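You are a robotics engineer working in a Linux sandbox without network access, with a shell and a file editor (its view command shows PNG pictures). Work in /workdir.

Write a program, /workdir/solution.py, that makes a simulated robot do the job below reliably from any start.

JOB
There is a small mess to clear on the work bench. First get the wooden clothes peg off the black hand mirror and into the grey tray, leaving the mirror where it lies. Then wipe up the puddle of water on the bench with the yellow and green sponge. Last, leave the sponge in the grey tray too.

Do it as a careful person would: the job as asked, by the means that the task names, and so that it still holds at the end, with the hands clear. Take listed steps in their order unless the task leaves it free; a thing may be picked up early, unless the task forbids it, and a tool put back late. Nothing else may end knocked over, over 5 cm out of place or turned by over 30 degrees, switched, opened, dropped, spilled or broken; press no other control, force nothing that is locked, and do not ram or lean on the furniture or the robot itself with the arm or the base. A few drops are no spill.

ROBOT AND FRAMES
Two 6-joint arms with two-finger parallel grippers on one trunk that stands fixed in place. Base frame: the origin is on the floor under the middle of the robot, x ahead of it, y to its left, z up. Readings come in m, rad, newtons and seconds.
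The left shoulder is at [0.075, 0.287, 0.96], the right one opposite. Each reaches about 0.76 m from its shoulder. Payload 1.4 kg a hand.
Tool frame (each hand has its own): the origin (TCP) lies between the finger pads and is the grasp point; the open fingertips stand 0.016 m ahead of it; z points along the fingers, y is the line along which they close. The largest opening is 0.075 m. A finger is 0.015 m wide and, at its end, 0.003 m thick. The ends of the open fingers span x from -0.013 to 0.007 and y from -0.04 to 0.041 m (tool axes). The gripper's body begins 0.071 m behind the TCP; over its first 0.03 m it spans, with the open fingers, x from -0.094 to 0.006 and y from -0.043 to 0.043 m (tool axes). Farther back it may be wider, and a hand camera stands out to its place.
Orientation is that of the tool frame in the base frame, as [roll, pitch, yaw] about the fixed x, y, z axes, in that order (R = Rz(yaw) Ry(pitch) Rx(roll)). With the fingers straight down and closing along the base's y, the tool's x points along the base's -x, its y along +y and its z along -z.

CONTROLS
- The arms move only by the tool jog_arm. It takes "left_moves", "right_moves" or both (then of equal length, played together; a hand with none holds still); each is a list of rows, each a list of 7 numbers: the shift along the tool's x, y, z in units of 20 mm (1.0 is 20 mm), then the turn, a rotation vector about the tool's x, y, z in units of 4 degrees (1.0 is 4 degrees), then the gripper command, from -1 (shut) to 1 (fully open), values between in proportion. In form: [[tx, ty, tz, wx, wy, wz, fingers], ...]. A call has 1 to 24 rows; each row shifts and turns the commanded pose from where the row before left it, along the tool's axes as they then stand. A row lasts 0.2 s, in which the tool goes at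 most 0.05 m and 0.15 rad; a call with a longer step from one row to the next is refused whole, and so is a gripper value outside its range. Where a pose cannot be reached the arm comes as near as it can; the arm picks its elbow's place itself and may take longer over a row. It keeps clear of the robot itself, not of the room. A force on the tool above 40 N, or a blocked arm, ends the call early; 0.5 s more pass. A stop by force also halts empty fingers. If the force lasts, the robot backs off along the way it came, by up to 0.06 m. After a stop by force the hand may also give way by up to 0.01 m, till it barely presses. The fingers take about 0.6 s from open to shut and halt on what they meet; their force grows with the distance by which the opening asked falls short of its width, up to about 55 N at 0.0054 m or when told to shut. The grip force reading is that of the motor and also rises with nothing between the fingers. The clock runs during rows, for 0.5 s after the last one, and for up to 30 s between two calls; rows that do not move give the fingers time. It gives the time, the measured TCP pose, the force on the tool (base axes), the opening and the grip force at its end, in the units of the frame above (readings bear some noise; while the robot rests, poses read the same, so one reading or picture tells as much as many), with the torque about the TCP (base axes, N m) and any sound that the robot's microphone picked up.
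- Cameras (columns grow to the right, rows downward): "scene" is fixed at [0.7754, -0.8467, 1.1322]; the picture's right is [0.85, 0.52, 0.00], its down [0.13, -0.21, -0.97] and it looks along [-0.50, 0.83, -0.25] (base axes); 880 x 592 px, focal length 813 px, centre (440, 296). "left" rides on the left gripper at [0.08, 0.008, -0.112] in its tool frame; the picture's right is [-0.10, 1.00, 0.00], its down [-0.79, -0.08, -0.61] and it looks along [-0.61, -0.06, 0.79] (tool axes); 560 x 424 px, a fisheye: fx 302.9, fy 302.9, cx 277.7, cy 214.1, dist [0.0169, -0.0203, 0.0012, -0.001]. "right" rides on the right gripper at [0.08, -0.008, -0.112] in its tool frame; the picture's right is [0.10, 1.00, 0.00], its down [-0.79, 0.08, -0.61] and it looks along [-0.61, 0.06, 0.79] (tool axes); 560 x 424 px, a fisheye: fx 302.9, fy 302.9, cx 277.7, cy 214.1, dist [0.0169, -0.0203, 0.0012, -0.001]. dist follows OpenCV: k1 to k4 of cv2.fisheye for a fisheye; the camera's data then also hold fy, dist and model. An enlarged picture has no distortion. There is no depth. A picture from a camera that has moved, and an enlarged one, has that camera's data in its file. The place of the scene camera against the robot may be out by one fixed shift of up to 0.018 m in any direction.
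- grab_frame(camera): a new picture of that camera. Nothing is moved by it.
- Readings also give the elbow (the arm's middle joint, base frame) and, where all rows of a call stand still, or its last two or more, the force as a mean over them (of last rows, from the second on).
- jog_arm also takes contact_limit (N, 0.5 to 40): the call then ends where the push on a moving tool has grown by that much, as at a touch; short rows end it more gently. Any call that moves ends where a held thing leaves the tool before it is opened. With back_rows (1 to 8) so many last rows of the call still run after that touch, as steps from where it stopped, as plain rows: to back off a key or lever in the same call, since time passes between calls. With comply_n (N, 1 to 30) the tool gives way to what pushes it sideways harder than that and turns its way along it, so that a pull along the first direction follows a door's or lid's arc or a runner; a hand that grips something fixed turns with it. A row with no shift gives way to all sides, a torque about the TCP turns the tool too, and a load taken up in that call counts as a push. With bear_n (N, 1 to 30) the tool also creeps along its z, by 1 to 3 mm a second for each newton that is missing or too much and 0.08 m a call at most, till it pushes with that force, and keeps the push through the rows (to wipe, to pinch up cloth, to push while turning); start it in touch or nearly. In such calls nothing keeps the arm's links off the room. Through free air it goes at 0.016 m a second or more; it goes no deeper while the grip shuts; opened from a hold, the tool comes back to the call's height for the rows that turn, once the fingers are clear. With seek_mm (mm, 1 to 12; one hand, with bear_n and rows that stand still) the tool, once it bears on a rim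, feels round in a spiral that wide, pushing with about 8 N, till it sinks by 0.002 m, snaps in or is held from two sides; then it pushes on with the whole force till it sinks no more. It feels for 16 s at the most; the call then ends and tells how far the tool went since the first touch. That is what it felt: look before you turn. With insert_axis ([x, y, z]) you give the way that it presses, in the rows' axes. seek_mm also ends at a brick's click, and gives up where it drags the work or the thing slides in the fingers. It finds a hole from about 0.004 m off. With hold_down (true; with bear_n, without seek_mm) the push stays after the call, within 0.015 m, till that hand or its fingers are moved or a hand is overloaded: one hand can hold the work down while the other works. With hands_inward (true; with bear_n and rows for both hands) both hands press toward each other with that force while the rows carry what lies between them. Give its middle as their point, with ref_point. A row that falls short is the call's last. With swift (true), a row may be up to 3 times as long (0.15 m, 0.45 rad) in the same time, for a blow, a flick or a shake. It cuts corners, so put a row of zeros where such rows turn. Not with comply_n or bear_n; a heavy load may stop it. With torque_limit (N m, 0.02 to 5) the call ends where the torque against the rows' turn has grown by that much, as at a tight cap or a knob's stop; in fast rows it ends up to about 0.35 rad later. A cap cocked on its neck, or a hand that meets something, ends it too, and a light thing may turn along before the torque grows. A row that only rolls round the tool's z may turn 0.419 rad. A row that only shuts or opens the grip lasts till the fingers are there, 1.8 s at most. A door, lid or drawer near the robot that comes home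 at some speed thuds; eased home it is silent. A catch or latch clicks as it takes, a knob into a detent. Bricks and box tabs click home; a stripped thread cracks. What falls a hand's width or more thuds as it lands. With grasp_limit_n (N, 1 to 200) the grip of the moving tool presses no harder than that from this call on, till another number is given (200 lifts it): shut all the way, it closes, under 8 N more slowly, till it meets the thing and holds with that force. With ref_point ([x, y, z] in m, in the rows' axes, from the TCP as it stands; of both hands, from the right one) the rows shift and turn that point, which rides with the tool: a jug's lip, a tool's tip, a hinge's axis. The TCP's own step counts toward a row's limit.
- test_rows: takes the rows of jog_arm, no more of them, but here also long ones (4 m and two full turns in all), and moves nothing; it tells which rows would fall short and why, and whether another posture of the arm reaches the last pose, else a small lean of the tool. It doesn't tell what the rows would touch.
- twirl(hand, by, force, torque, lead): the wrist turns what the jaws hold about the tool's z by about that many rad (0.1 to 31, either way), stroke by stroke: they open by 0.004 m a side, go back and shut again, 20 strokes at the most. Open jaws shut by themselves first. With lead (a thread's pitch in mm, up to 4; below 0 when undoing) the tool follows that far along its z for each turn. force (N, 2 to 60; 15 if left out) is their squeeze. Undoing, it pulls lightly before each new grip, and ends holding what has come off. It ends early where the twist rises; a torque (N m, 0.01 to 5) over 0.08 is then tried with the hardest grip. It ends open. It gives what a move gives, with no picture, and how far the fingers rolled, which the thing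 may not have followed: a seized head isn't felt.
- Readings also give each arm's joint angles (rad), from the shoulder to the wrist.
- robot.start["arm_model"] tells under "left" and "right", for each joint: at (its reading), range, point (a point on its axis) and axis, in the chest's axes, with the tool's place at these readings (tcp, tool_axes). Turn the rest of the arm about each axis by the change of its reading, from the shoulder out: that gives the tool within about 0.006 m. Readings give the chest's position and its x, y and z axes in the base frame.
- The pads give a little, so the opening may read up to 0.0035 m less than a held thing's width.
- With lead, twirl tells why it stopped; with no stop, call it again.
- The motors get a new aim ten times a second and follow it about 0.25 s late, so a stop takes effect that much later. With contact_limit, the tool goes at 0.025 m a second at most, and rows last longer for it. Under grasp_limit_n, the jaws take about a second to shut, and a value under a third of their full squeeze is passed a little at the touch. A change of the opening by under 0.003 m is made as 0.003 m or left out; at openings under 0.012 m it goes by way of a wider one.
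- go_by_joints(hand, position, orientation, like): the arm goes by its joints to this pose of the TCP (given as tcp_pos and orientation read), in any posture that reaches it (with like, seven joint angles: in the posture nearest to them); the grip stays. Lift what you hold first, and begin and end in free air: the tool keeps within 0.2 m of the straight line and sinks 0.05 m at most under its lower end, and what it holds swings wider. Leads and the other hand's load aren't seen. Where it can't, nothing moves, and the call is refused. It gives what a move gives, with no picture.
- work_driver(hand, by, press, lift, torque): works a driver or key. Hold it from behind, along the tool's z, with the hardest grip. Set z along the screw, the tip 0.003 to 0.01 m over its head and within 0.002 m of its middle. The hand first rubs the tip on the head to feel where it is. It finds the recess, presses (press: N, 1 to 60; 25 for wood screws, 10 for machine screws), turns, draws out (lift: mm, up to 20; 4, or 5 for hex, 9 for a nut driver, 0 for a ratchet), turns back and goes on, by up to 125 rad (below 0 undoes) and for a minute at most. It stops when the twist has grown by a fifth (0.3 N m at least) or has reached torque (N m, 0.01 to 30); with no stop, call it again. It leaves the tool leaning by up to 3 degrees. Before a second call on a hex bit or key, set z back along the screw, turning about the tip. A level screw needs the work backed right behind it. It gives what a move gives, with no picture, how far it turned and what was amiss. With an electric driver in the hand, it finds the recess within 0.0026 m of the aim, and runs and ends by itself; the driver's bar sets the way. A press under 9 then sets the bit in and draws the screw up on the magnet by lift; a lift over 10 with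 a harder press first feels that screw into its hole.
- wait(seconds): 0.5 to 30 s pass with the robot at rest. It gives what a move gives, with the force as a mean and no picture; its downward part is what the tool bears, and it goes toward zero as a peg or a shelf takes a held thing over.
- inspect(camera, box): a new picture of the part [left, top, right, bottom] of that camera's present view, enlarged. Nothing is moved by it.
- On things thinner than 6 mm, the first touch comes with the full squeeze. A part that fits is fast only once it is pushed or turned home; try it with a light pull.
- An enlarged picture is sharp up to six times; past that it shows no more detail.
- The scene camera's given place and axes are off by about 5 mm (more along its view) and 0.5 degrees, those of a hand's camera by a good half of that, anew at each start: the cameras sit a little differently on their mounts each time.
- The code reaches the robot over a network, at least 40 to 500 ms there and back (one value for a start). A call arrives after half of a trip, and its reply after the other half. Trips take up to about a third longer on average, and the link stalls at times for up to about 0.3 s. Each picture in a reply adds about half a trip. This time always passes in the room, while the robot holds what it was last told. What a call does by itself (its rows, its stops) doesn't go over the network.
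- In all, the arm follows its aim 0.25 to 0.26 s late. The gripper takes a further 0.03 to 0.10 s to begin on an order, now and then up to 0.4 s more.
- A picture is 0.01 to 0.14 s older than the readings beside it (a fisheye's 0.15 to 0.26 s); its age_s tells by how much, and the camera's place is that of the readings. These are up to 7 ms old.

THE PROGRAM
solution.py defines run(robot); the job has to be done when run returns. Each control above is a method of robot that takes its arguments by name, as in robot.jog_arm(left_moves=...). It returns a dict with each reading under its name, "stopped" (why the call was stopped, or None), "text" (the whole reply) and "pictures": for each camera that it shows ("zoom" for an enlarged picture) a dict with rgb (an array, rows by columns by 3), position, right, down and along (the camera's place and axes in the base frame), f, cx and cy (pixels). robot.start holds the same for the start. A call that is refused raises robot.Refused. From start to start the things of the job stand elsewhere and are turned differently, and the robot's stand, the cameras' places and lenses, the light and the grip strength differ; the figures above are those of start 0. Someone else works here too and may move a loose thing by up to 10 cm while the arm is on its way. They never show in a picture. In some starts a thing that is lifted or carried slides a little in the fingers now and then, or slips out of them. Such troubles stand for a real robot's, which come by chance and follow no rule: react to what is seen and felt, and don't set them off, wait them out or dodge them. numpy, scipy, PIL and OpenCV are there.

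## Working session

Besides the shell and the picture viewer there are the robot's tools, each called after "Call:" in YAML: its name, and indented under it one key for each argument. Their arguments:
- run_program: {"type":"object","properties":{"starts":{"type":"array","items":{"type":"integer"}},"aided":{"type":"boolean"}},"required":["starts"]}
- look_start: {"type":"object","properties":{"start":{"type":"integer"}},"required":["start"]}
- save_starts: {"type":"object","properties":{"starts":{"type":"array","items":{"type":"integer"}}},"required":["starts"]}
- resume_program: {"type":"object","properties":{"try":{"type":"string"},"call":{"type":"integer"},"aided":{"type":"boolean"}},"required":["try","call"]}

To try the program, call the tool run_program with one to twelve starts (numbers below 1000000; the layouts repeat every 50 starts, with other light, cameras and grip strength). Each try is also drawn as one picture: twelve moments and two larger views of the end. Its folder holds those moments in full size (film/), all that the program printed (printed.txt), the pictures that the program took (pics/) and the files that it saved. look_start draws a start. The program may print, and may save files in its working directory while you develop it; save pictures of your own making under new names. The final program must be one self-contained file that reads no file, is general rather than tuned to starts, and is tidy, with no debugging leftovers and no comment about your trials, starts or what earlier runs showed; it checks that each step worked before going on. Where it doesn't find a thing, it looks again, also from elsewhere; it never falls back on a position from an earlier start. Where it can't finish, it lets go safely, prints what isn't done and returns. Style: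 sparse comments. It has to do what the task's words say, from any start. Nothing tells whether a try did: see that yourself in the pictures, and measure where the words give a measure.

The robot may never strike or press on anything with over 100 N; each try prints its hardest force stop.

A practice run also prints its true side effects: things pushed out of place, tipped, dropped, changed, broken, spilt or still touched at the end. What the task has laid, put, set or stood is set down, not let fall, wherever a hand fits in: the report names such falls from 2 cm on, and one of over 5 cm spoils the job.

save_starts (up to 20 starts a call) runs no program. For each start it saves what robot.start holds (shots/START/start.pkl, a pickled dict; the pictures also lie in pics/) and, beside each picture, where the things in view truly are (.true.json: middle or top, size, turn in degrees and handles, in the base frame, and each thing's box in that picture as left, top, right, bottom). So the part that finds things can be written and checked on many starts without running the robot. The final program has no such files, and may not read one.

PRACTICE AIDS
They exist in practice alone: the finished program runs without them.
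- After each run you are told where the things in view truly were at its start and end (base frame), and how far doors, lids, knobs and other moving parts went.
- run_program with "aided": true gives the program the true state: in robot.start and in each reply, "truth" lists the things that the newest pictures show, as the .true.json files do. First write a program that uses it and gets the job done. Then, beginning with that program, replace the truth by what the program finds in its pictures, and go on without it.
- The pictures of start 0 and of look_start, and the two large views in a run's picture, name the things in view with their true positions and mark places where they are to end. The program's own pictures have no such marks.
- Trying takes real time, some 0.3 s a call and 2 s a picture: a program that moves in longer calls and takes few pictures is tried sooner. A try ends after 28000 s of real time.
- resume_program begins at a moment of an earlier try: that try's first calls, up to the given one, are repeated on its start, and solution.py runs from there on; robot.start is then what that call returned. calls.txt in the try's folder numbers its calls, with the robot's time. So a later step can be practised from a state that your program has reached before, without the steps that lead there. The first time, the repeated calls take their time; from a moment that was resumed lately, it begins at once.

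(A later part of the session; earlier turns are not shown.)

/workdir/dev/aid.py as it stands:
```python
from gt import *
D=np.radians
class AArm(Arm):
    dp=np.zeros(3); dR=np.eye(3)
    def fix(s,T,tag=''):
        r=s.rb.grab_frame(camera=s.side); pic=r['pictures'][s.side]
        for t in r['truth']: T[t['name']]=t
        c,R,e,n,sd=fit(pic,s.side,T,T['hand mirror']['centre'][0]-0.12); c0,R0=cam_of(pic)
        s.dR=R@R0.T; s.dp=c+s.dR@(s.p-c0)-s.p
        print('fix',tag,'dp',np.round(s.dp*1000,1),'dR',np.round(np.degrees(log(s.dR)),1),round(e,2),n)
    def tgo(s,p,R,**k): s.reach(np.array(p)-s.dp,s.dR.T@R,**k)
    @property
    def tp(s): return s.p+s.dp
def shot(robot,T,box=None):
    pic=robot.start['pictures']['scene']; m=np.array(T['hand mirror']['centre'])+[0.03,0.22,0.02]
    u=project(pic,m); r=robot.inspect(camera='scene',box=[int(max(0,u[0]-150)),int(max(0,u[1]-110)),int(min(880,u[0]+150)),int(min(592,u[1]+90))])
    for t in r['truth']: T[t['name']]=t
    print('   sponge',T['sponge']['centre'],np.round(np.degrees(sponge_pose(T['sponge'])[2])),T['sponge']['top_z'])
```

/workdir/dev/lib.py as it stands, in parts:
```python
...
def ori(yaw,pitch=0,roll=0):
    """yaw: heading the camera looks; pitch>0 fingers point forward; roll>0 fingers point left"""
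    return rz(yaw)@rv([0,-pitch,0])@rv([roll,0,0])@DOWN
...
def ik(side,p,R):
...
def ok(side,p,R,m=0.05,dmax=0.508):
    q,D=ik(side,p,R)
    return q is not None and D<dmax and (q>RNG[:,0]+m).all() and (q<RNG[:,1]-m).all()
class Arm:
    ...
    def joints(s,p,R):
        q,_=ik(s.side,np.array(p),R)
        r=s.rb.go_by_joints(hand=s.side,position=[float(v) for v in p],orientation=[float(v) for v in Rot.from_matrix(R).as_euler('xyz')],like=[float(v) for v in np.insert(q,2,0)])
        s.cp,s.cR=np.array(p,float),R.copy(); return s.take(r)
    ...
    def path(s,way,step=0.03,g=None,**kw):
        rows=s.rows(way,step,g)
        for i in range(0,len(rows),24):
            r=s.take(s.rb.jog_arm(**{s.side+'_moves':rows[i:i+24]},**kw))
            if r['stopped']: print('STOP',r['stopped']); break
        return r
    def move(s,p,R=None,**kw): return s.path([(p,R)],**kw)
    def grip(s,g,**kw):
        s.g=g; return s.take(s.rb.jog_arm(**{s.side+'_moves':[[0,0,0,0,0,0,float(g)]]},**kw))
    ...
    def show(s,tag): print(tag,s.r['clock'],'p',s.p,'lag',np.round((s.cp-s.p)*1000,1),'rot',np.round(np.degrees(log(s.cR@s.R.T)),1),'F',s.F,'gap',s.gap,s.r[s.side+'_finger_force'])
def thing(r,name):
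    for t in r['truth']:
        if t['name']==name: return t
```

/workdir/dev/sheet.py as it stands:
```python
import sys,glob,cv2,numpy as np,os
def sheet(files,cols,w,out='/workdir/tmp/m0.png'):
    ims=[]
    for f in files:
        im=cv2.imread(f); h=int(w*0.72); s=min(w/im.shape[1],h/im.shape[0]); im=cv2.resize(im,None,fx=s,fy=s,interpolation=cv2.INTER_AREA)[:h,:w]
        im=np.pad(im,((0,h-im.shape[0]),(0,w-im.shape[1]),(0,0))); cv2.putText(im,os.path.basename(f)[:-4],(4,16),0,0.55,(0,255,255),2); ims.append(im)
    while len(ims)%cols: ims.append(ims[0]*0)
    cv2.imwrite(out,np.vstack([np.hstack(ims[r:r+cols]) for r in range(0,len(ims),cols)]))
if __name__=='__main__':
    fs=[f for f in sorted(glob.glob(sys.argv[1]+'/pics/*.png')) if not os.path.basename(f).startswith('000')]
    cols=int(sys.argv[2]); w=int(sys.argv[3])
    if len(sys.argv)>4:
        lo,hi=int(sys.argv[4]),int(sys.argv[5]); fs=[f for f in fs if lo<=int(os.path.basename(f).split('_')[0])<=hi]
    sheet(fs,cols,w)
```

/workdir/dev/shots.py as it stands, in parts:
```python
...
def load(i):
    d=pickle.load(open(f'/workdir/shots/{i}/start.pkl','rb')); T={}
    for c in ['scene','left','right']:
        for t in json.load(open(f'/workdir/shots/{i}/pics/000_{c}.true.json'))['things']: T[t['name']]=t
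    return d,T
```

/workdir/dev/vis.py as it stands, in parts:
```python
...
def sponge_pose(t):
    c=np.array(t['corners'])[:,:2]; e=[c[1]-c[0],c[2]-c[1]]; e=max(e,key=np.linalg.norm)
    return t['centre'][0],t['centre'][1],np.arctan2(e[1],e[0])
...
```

View /workdir/tmp/m0.png

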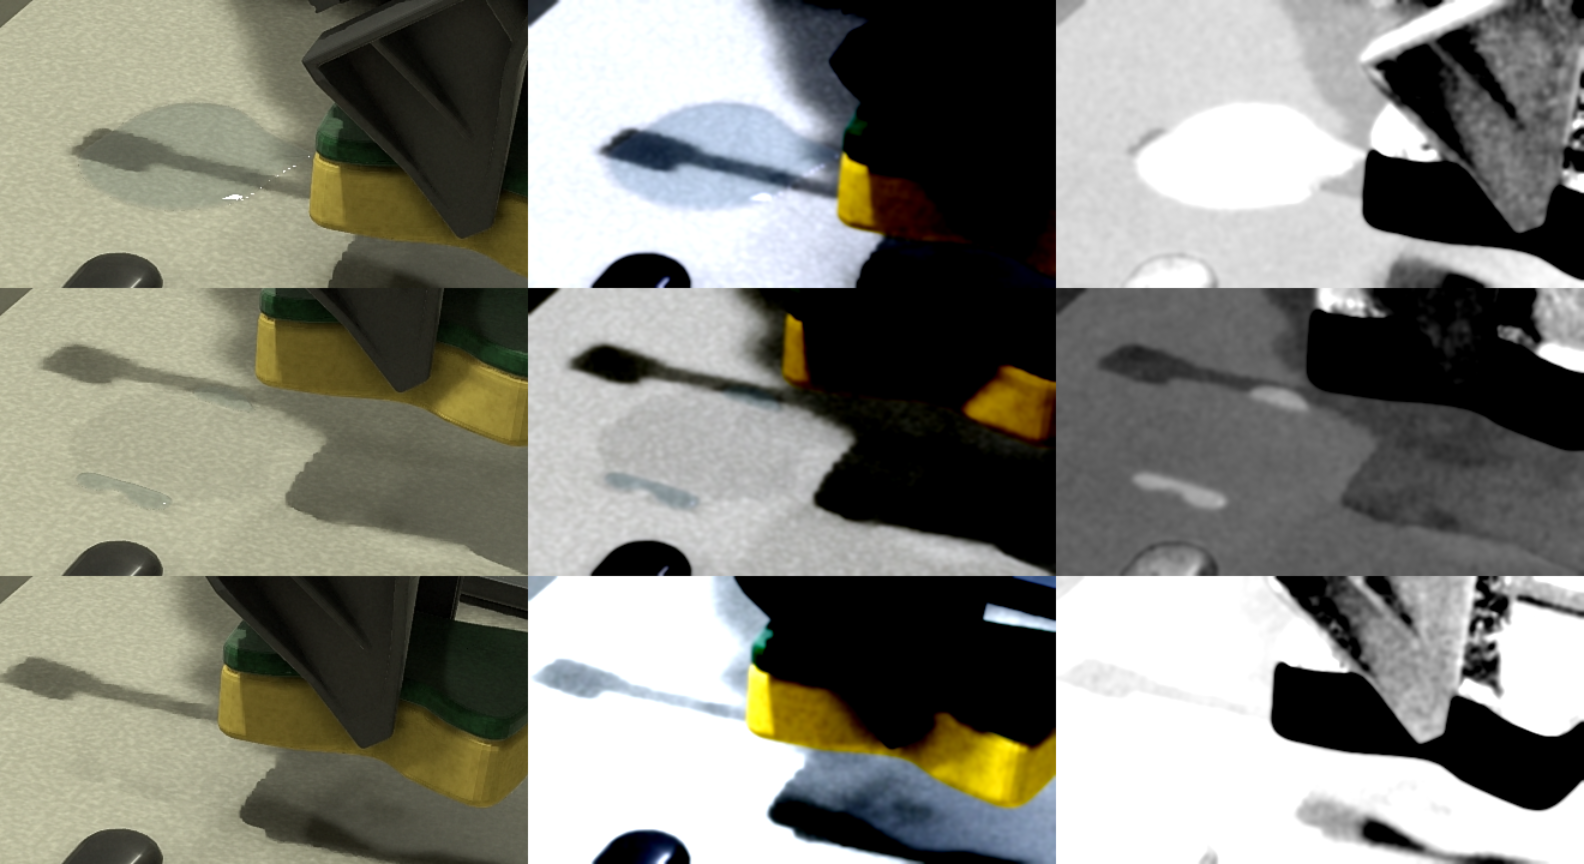

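```bash
cd /workdir; cat > solution.py <<'E'
import sys; sys.path.insert(0,'/workdir/dev')
from aid import *
def run(robot):
    sys.stdout=open('log.txt','w',buffering=1)
    T={t['name']:t for t in robot.start['truth']}
    mx,my,_=T['hand mirror']['centre']
    b=AArm(robot,'right'); R=ori(D(90),D(10))
    g=np.array([mx,my-0.008,0.8315])
    b.joints([0.40,my-0.05,0.98],ori(D(45),D(15))); b.move(g+[0,-0.01,0.06],R,g=-0.1); b.fix(T)
    b.tgo(g+[0,0,0.02],R); b.fix(T); b.tgo(g+[0,0,0.008],R); b.fix(T); b.tgo(g,R); b.show('down'); b.fix(T); print(b.tp-g); shot(robot,T)
    b.grip(-1,grasp_limit_n=15); b.show('grip'); robot.grab_frame(camera='right')
    b.move(b.cp+[0,0,0.04]); b.show('lift'); r=robot.grab_frame(camera='right'); shot(robot,T); print(T['clothes peg'],T['hand mirror'])
    b.move([0.43,my-0.2,0.87]); 
    for k in range(8):
        b.move(b.cp+[0,0,-0.01]); b.show('lower')
    b.grip(0); b.show('open'); r=robot.grab_frame(camera='right'); print(thing(r,'clothes peg'))
    b.move(b.cp+[0,0,0.08]);r=robot.grab_frame(camera='right'); print(thing(r,'clothes peg'))
    b.move([0.3,-0.4,1.0],ori(0,0))
    a=AArm(robot,'left')
    x,y,yaw=sponge_pose(T['sponge']); az=np.arctan2(y-0.3,x-0.06)
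    g=np.array([x,y,0.832+0.014])
    for pt in range(0,60,2):
        R=ori(az,D(pt))
        if ok('left',g+[0,0,0.03],R,dmax=0.505): break
    print('pitch',pt,np.degrees(yaw))
    a.joints([0.33,0.05,1.0],ori(az,D(25)))
    a.move(g+[-0.06,0.02,0.08],R,g=-0.1); a.fix(T)
    a.tgo(g+[0,0,0.015],R); a.show('hover'); shot(robot,T)
    for k in range(4):
        a.move(a.cp+[0,0,-0.01]); a.show('lower')
    shot(robot,T); robot.grab_frame(camera='left')
    a.move(a.cp+[-0.05,0.0,0],step=0.01); a.show('drag'); shot(robot,T)
    a.move(a.cp+[-0.05,0.0,0],rz(D(30))@R,step=0.01); a.show('drag'); shot(robot,T);robot.grab_frame(camera='left')
    a.move(a.cp+[0,0,0.08]); shot(robot,T)
E
```

```text
(no output)
```

Call:
run_program:
  starts: [14]
  aided: true

```text
start 14: the program ran to its end; ended at 47 s after 59 calls; force stops 0; side effects: sponge was laid on the spill, not wiped over it; picture: runs/006_start14/film.png
truly, at the start (base frame, m): clothes peg middle [0.496, -0.15, 0.817], turned -90.0 degrees; tray middle [0.485, 0.279, 0.808], turned 116.0 degrees; sponge middle [0.625, -0.05, 0.816]; hand mirror middle [0.5, -0.15, 0.806], turned -90.0 degrees; labelled spray trigger middle [0.46, 0.198, 0.978], turned to -0.0 degrees (shut 0.0, open 22.0); labelled spray head middle [0.476, 0.209, 0.91], turned 33.0 degrees; labelled spray bottle middle [0.481, 0.212, 0.886], turned 33.0 degrees; beige jaw middle [0.504, -0.146, 0.817], turned to -0.0 degrees (shut 0.0, open 16.0)
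truly, at the end (base frame, m): clothes peg middle [0.427, -0.34, 0.805], turned -90.0 degrees; tray middle [0.485, 0.279, 0.808], turned 116.0 degrees; sponge middle [0.576, -0.049, 0.833]; hand mirror middle [0.5, -0.15, 0.806], turned -90.0 degrees; beige jaw middle [0.435, -0.336, 0.805], turned to -0.0 degrees (shut 0.0, open 16.0); labelled spray trigger middle [0.46, 0.198, 0.978], turned to -0.0 degrees (shut 0.0, open 22.0); labelled spray bottle middle [0.481, 0.212, 0.886], turned 33.0 degrees; labelled spray head middle [0.476, 0.209, 0.91], turned 33.0 degrees; top left drawer middle [0.59, 0.185, 0.667], slid to 0.0 (shut 0.0, open 0.4); cleaning cloth middle [0.759, -0.238, 0.809], its own corners [[0.7, -0.14, 0.802], [0.699, -0.155, 0.807], [0.684, -0.154, 0.81], [0.709, -0.143, 0.816]], 29% lying open
truly, parts that move: labelled spray trigger turns from 0 (shut) to 22 (open) degrees: -0 at the start, -0 to -0 on the way, -0 at the end; beige jaw turns from 0 (shut) to 16 (open) degrees: -0 at the start, -0 to -0 on the way, -0 at the end; top left drawer slides from 0 (shut) to 400 (open) mm: 0 at the start, 0 to 0 on the way, 0 at the end; left cupboard door turns from 0 (shut) to 95 (open) degrees: 0 at the start, 0 to 0 on the way, 0 at the end; right cupboard door turns from 0 (shut) to 95 (open) degrees: 0 at the start, 0 to 0 on the way, 0 at the end
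```

```bash
cd /workdir; d=$(ls -d runs/*_start14 | tail -1); sed 's/  */ /g' $d/log.txt; python3 dev/sheet.py $d 5 380
```

```text
fix dp [-1.4 -2.1 -2.3] dR [-1.2 -1.3 0.1] 0.31 42
fix dp [-0.3 -2. -3.7] dR [-1. -1.5 0.4] 0.32 33
fix dp [-0.1 -1.9 -3.5] dR [-1. -2. 0.1] 0.24 31
down 12.4 p [ 0.4995 -0.1567 0.8351] lag [ 0.7 1.6 -4.2] rot [0.3 0.3 0.1] F [-4.7 -2. 1. ] gap 0.0333 0.1
fix dp [ 1.3 -1.7 -3.1] dR [-1.1 -0.8 0.2] 0.29 34
[ 0.0008 -0.0004 0.0005]
 sponge [0.625, -0.05, 0.816] 93.0 0.832
grip 14.8 p [ 0.5004 -0.1555 0.8344] lag [-0.2 0.4 -3.5] rot [-0.1 0.3 0. ] F [-3.6 -0.5 0.7] gap 0.0128 12.4
lift 15.9 p [ 0.4986 -0.1562 0.8622] lag [1.6 1.1 8.7] rot [ 0.3 -0.9 -0. ] F [-0.2 0.5 -3.5] gap 0.0128 12.6
 sponge [0.625, -0.05, 0.816] 93.0 0.832
{'name': 'clothes peg', 'centre': [0.495, -0.151, 0.844], 'size': [0.072, 0.007, 0.01], 'yaw': -90.0, 'tilt': 2, 'foot_top_z': [0.838, 0.85]} {'name': 'hand mirror', 'centre': [0.5, -0.15, 0.806], 'size': [0.235, 0.115, 0.012], 'yaw': -90.0, 'tilt': 0, 'foot_top_z': [0.8, 0.812], 'handles': [[0.5, -0.08, 0.806]]}
lower 18.8 p [ 0.43 -0.3494 0.8612] lag [ 0. -0.6 -1.2] rot [ 0.2 -0.1 0.2] F [2.5 0.5 0.2] gap 0.0128 12.4
lower 19.6 p [ 0.4309 -0.3498 0.8556] lag [-0.9 -0.2 -5.6] rot [0.4 0.6 0.2] F [2.4 0.2 1.7] gap 0.0128 12.3
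lower 20.4 p [ 0.431 -0.3496 0.8448] lag [-1. -0.4 -4.8] rot [0.3 0.5 0.2] F [-0.5 -0.2 1.2] gap 0.0128 11.9
lower 21.1 p [ 0.4307 -0.3496 0.8348] lag [-0.7 -0.4 -4.8] rot [0.3 0.5 0.2] F [ 2. -0.1 2. ] gap 0.0128 12.2
lower 21.9 p [ 0.4313 -0.3499 0.8258] lag [-1.3 -0.1 -5.8] rot [0.3 0.6 0.2] F [-2. 0.1 2. ] gap 0.0128 12.4
lower 22.7 p [ 0.4321 -0.3501 0.8216] lag [ -2.1 0.1 -11.6] rot [0.3 0.7 0.2] F [ 1.4 -0.4 5.8] gap 0.0128 12.3
lower 23.4 p [ 0.4321 -0.3498 0.8201] lag [ -2.1 -0.2 -20.1] rot [0.3 0.8 0.2] F [0.4 0.3 9.7] gap 0.0128 12.6
lower 24.2 p [ 0.4322 -0.3497 0.8185] lag [ -2.2 -0.3 -28.5] rot [0.3 0.9 0.2] F [-0.7 0.3 14.3] gap 0.0128 12.3
open 25.9 p [ 0.4314 -0.3494 0.8206] lag [ -1.4 -0.6 -30.6] rot [0.3 0.7 0.2] F [-1.8 0.2 1.1] gap 0.0378 0.0
{'name': 'clothes peg', 'centre': [0.427, -0.34, 0.805], 'size': [0.072, 0.007, 0.01], 'yaw': -90.0, 'tilt': 0, 'foot_top_z': [0.8, 0.81]}
{'name': 'clothes peg', 'centre': [0.427, -0.34, 0.805], 'size': [0.072, 0.007, 0.01], 'yaw': -90.0, 'tilt': 0, 'foot_top_z': [0.8, 0.81]}
pitch 50 92.57335946317683
fix dp [ 24.1 -18.6 -16.6] dR [-2.5 -5.3 5.1] 0.4 22
hover 38.4 p [ 0.601 -0.0313 0.8755] lag [-0.4 0.4 -3.9] rot [ 0.1 0.4 -0.3] F [-8.1 4.3 -0.5] gap 0.0339 0.2
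 sponge [0.625, -0.05, 0.816] 93.0 0.832
lower 39.3 p [ 0.6022 -0.0322 0.8728] lag [ -1.6 1.3 -11.2] rot [ 0.4 0.8 -0.2] F [ 1.2 -0.5 2.3] gap 0.0339 0.0
lower 40.2 p [ 0.601 -0.0319 0.8621] lag [ -0.4 1. -10.5] rot [ 0.3 0.5 -0.3] F [ 0.7 -1.6 1.7] gap 0.0339 0.0
lower 41.0 p [ 0.6016 -0.0322 0.8517] lag [ -1. 1.3 -10.1] rot [ 0.3 0.6 -0.3] F [-2.8 1.8 1.9] gap 0.0339 0.0
lower 41.8 p [ 0.6022 -0.0322 0.8412] lag [-1.6 1.3 -9.6] rot [ 0.3 0.5 -0.3] F [ 2.4 -2.1 1.7] gap 0.0339 0.1
 sponge [0.625, -0.05, 0.816] 93.0 0.832
drag 43.7 p [ 0.553 -0.0329 0.8312] lag [-2.4 2. 0.4] rot [0.4 0.2 0.5] F [ 9.6 -5.9 -0.2] gap 0.0339 0.1
 sponge [0.586, -0.05, 0.834] -92.0 0.869
drag 45.7 p [ 0.5014 -0.0312 0.8265] lag [-0.8 0.3 5.1] rot [-0.2 -0.4 0.4] F [ 6.4 -4. -1. ] gap 0.0339 0.1
 sponge [0.576, -0.049, 0.833] -100.0 0.865
 sponge [0.576, -0.049, 0.833] -100.0 0.865
```

View /workdir/tmp/m0.png

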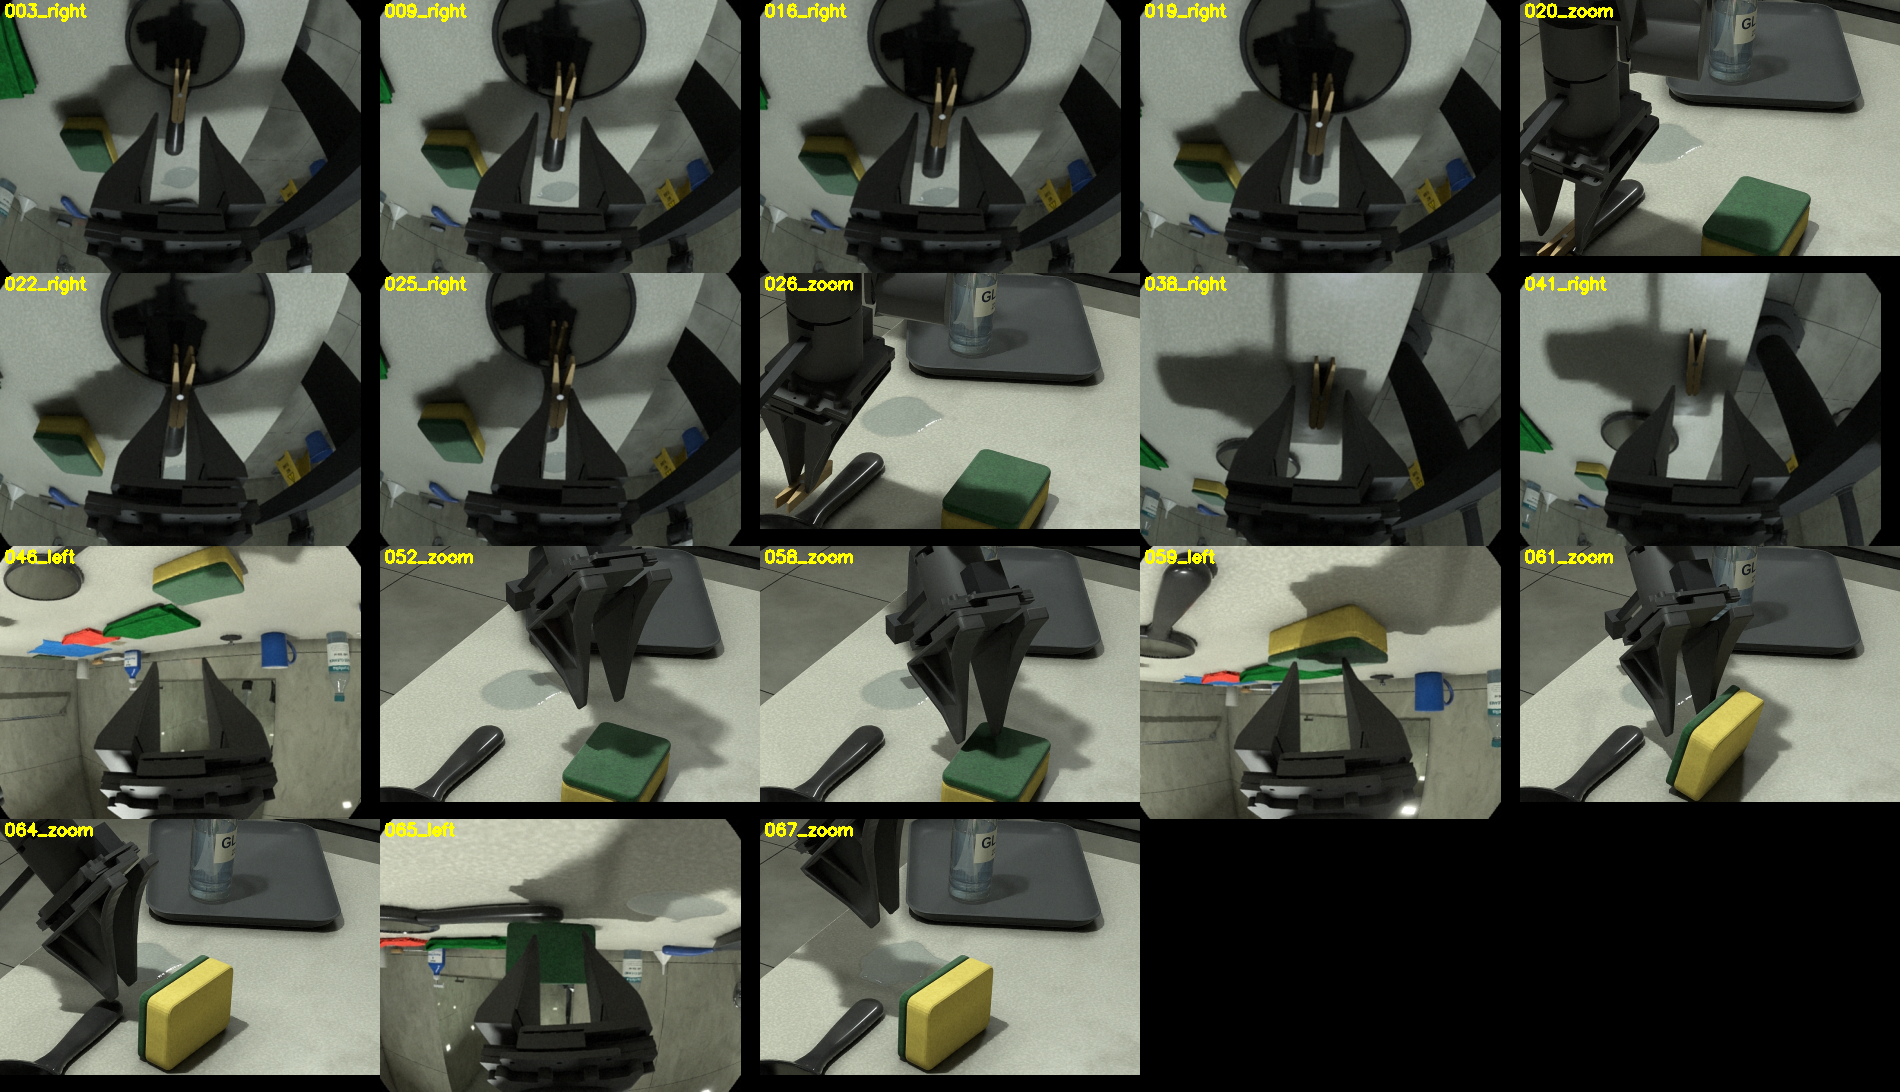

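```bash
cd /workdir; cat > tmp/t.py <<'E'
import sys; sys.path.insert(0,'dev')
from lib import *; from vis import *; from shots import load
D=np.radians
for i in range(30):
    d,T=load(i); x,y,yaw=sponge_pose(T['sponge']); line=f"{i:2d} ({x:.2f},{y:+.2f}) yaw {np.degrees((yaw+np.pi/2)%np.pi-np.pi/2):+4.0f} |"
    for side in ['left','right']:
        best=None
        for roll in [0,5,-5,10,-10,15,-15,20,-20,25,-25,30,-30]:
            for pt in sorted(range(-30,50,5),key=abs):
                for yw in (yaw,yaw+np.pi):
                    for off in (0,0.015,-0.015):
                        g=np.array([x+off*np.cos(yw),y+off*np.sin(yw),0.824+0.0375*abs(np.sin(D(roll)))*.8])
                        R=ori(yw,D(pt),D(roll))
                        if best is None and ok(side,g,R,dmax=0.506) and ok(side,g-0.04*R[:,2],R,dmax=0.51): best=(roll,pt,off)
            if best: break
        line+=f" {side[0]} d={np.hypot(x-.06,y-(.3 if side=='left' else -.3)):.3f} {str(best):20s}|"
    print(line)
E
python3 tmp/t.py
```

```text
 0 (0.60,-0.02) yaw  -29 | l d=0.625 (0, 35, -0.015)     | r d=0.609 (5, 45, 0)          |
 1 (0.54,-0.03) yaw   +2 | l d=0.587 (0, 30, -0.015)     | r d=0.553 (0, 20, -0.015)     |
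 2 (0.63,-0.02) yaw  -14 | l d=0.657 (0, 45, -0.015)     | r d=0.637 (5, 45, 0)          |
 3 (0.64,+0.08) yaw   -6 | l d=0.617 (0, 35, 0)          | r d=0.690 (25, 45, -0.015)    |
 4 (0.57,-0.01) yaw  +78 | l d=0.600 (10, 45, -0.015)    | r d=0.587 (0, 35, -0.015)     |
 5 (0.63,-0.07) yaw  -34 | l d=0.678 None                | r d=0.616 (5, 45, -0.015)     |
 6 (0.64,+0.05) yaw  -84 | l d=0.633 (15, 40, -0.015)    | r d=0.680 (-30, 40, -0.015)   |
 7 (0.57,-0.12) yaw  -78 | l d=0.661 (10, 45, -0.015)    | r d=0.546 (10, 0, 0)          |
 8 (0.55,+0.03) yaw  -12 | l d=0.563 (0, 20, -0.015)     | r d=0.591 (0, 35, -0.015)     |
 9 (0.57,+0.01) yaw  -67 | l d=0.590 (0, 30, -0.015)     | r d=0.595 (-15, 45, 0.015)    |
10 (0.56,+0.04) yaw  +10 | l d=0.563 (0, 25, 0)          | r d=0.607 (0, 35, 0)          |
11 (0.58,+0.01) yaw  +76 | l d=0.598 (15, 30, -0.015)    | r d=0.607 (0, 40, -0.015)     |
12 (0.59,+0.01) yaw   +0 | l d=0.602 (0, 35, 0)          | r d=0.615 (0, 35, -0.015)     |
13 (0.64,-0.04) yaw  -22 | l d=0.676 (-5, 45, -0.015)    | r d=0.638 (5, 45, -0.015)     |
14 (0.62,-0.05) yaw  -87 | l d=0.665 (20, 45, -0.015)    | r d=0.618 (15, -20, 0.015)    |
15 (0.54,+0.05) yaw  +86 | l d=0.541 (0, -10, 0)         | r d=0.594 (0, 40, 0)          |
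16 (0.59,-0.02) yaw  -13 | l d=0.621 (0, 35, -0.015)     | r d=0.603 (0, 35, -0.015)     |
17 (0.64,-0.03) yaw   -5 | l d=0.662 (-5, 45, -0.015)    | r d=0.639 (0, 45, 0)          |
18 (0.58,-0.12) yaw  -68 | l d=0.666 (10, 45, -0.015)    | r d=0.550 (10, 0, 0)          |
19 (0.64,+0.03) yaw  -76 | l d=0.638 (10, 45, 0)         | r d=0.661 (30, -15, 0.015)    |
20 (0.64,-0.01) yaw  +61 | l d=0.652 None                | r d=0.645 (0, 45, -0.015)     |
21 (0.59,-0.12) yaw  +67 | l d=0.679 None                | r d=0.558 (0, 25, -0.015)     |
22 (0.61,+0.11) yaw   +6 | l d=0.582 (0, 25, -0.015)     | r d=0.687 (20, 45, -0.015)    |
23 (0.63,-0.06) yaw  +53 | l d=0.672 None                | r d=0.620 (0, 40, 0)          |
24 (0.63,+0.02) yaw  +38 | l d=0.635 (15, -30, 0.015)    | r d=0.650 (0, 40, -0.015)     |
25 (0.61,-0.14) yaw  -78 | l d=0.709 None                | r d=0.575 (15, 0, 0)          |
26 (0.58,-0.11) yaw  -23 | l d=0.662 (0, 45, -0.015)     | r d=0.552 (0, 20, -0.015)     |
27 (0.61,+0.05) yaw  -10 | l d=0.603 (0, 30, -0.015)     | r d=0.649 (10, 45, 0)         |
28 (0.58,+0.07) yaw  +19 | l d=0.573 (0, 30, 0)          | r d=0.638 (0, 40, -0.015)     |
29 (0.65,-0.01) yaw  -55 | l d=0.663 (5, 45, -0.015)     | r d=0.652 (30, 35, 0)         |
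```

```bash
cd /workdir; cat > solution.py <<'E'
import sys; sys.path.insert(0,'/workdir/dev')
from aid import *
def go(a,p,e,g=None):
    e=np.radians(e); p=np.array(p,float); p0=a.cp.copy(); e0=a.e
    n=int(max(np.linalg.norm(p-p0)/0.035,np.abs(e-e0).sum()/0.11,1))+1
    a.path([(p0+(p-p0)*t,ori(*(e0+(e-e0)*t))) for t in np.arange(1,n+1)/n],step=0.045,g=g); a.e=e
def run(robot):
    sys.stdout=open('log.txt','w',buffering=1)
    T={t['name']:t for t in robot.start['truth']}; out=[]
    mx,my,_=T['hand mirror']['centre']
    A={s:Arm(robot,s) for s in ['left','right']}
    def snap(a,tag):
        r=robot.grab_frame(camera=a.side)
        out.append(dict(tag=tag,side=a.side,p=a.p,R=a.R,q=a.q,gap=a.gap,cp=a.cp,pic=r['pictures'][a.side],truth=r['truth'])); a.show(tag)
    for a in A.values():
        a.joints([0.24,a.p[1],1.03],ori(0,D(10))); a.e=np.radians([0,10,0])
    l,r=A['left'],A['right']
    go(l,[0.28,l.p[1],1.07],[0,28,0]); go(l,[0.33,0.10,1.07],[0,28,0]); snap(l,'L1')
    go(l,[0.31,0.38,1.07],[-15,28,0]); snap(l,'L2')
    go(r,[0.33,-0.12,1.07],[10,28,0]); snap(r,'R1')
    g=np.array([mx,my-0.008,0.8315])
    go(r,g+[0,-0.02,0.09],[90,15,0]); snap(r,'P1'); go(r,g+[0,0,0.03],[90,12,0],g=0); snap(r,'P2'); go(r,g+[0,0,0.09],[90,15,0],g=1)
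    x,y,yaw=sponge_pose(T['sponge']); best=None
    for side in ['left','right']:
        for roll in range(-20,21,5):
            for pt in range(-20,50,5):
                for yw in (yaw,yaw+np.pi):
                    yw=(yw+np.pi)%(2*np.pi)-np.pi; g=np.array([x-0.01*np.cos(yw),y-0.01*np.sin(yw),0.828]); R=ori(yw,D(pt),D(roll)); c=abs(roll)*3+abs(pt)
                    if (best is None or c<best[0]) and ok(side,g,R,dmax=0.508) and ok(side,g-0.09*R[:,2],R,dmax=0.51): best=(c,side,g,R,[np.degrees(yw),pt,roll])
    if best:
        _,side,g,R,e=best; print(side,e); a=A[side]
        if side=='left': go(r,[0.3,-0.35,1.0],[30,20,0]); go(l,[0.33,0.05,1.07],[-10,28,0]); go(l,[0.42,0.0,0.98],[-20,28,0])
        else: go(r,[0.42,my,0.98],[30,20,0])
        go(a,g-0.08*R[:,2]+[0,0,0.03],e); snap(a,'S1'); go(a,g-0.03*R[:,2]+[0,0,0.035],e); snap(a,'S2')
        s=robot.grab_frame(camera='scene'); out.append(dict(tag='scene',side=side,p=a.p,R=a.R,q=a.q,gap=a.gap,pic=s['pictures']['scene'],truth=s['truth']))
    pickle.dump((T,out),open('cal.pkl','wb'))
E
python3 -c "
import sys; sys.path.insert(0,'dev')
from lib import *
D=np.radians
for s,p,e in [('left',[0.33,0.10,1.07],[0,28,0]),('left',[0.31,0.38,1.07],[-15,28,0]),('right',[0.33,-0.12,1.07],[10,28,0]),('left',[0.28,0.07,1.07],[0,28,0]),('left',[0.24,0.07,1.03],[0,10,0]),('left',[0.24,0.24,1.03],[0,10,0]),('right',[.5,-.128,.9215],[90,15,0])]: print(ik(s,np.array(p),ori(*D(e))))"
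```

```text
(array([0.7142, 0.0741, 1.4017, 1.2838, 1.8834, 0.6533]), np.float64(0.43165294445748487))
(array([-0.402 , -0.2087,  1.6651,  1.2885,  1.2774, -0.6044]), np.float64(0.3907334788229387))
(array([ 0.6426, -0.0069,  1.4933,  1.2121,  1.7842,  0.4199]), np.float64(0.418235225383784))
(array([0.9048, 0.044 , 1.4268, 1.3533, 1.9489, 0.8436]), np.float64(0.4280544747963342))
(array([0.869 , 0.0988, 1.5032, 1.4262, 1.7038, 0.8614]), np.float64(0.4167381088351306))
(array([ 0.2993, -0.2824,  1.8494,  1.4077,  1.622 ,  0.295 ]), np.float64(0.35805836117751066))
(array([ 0.3715,  0.828 ,  0.8689,  1.3477,  1.3272, -1.1874]), np.float64(0.4909512308422752))
```

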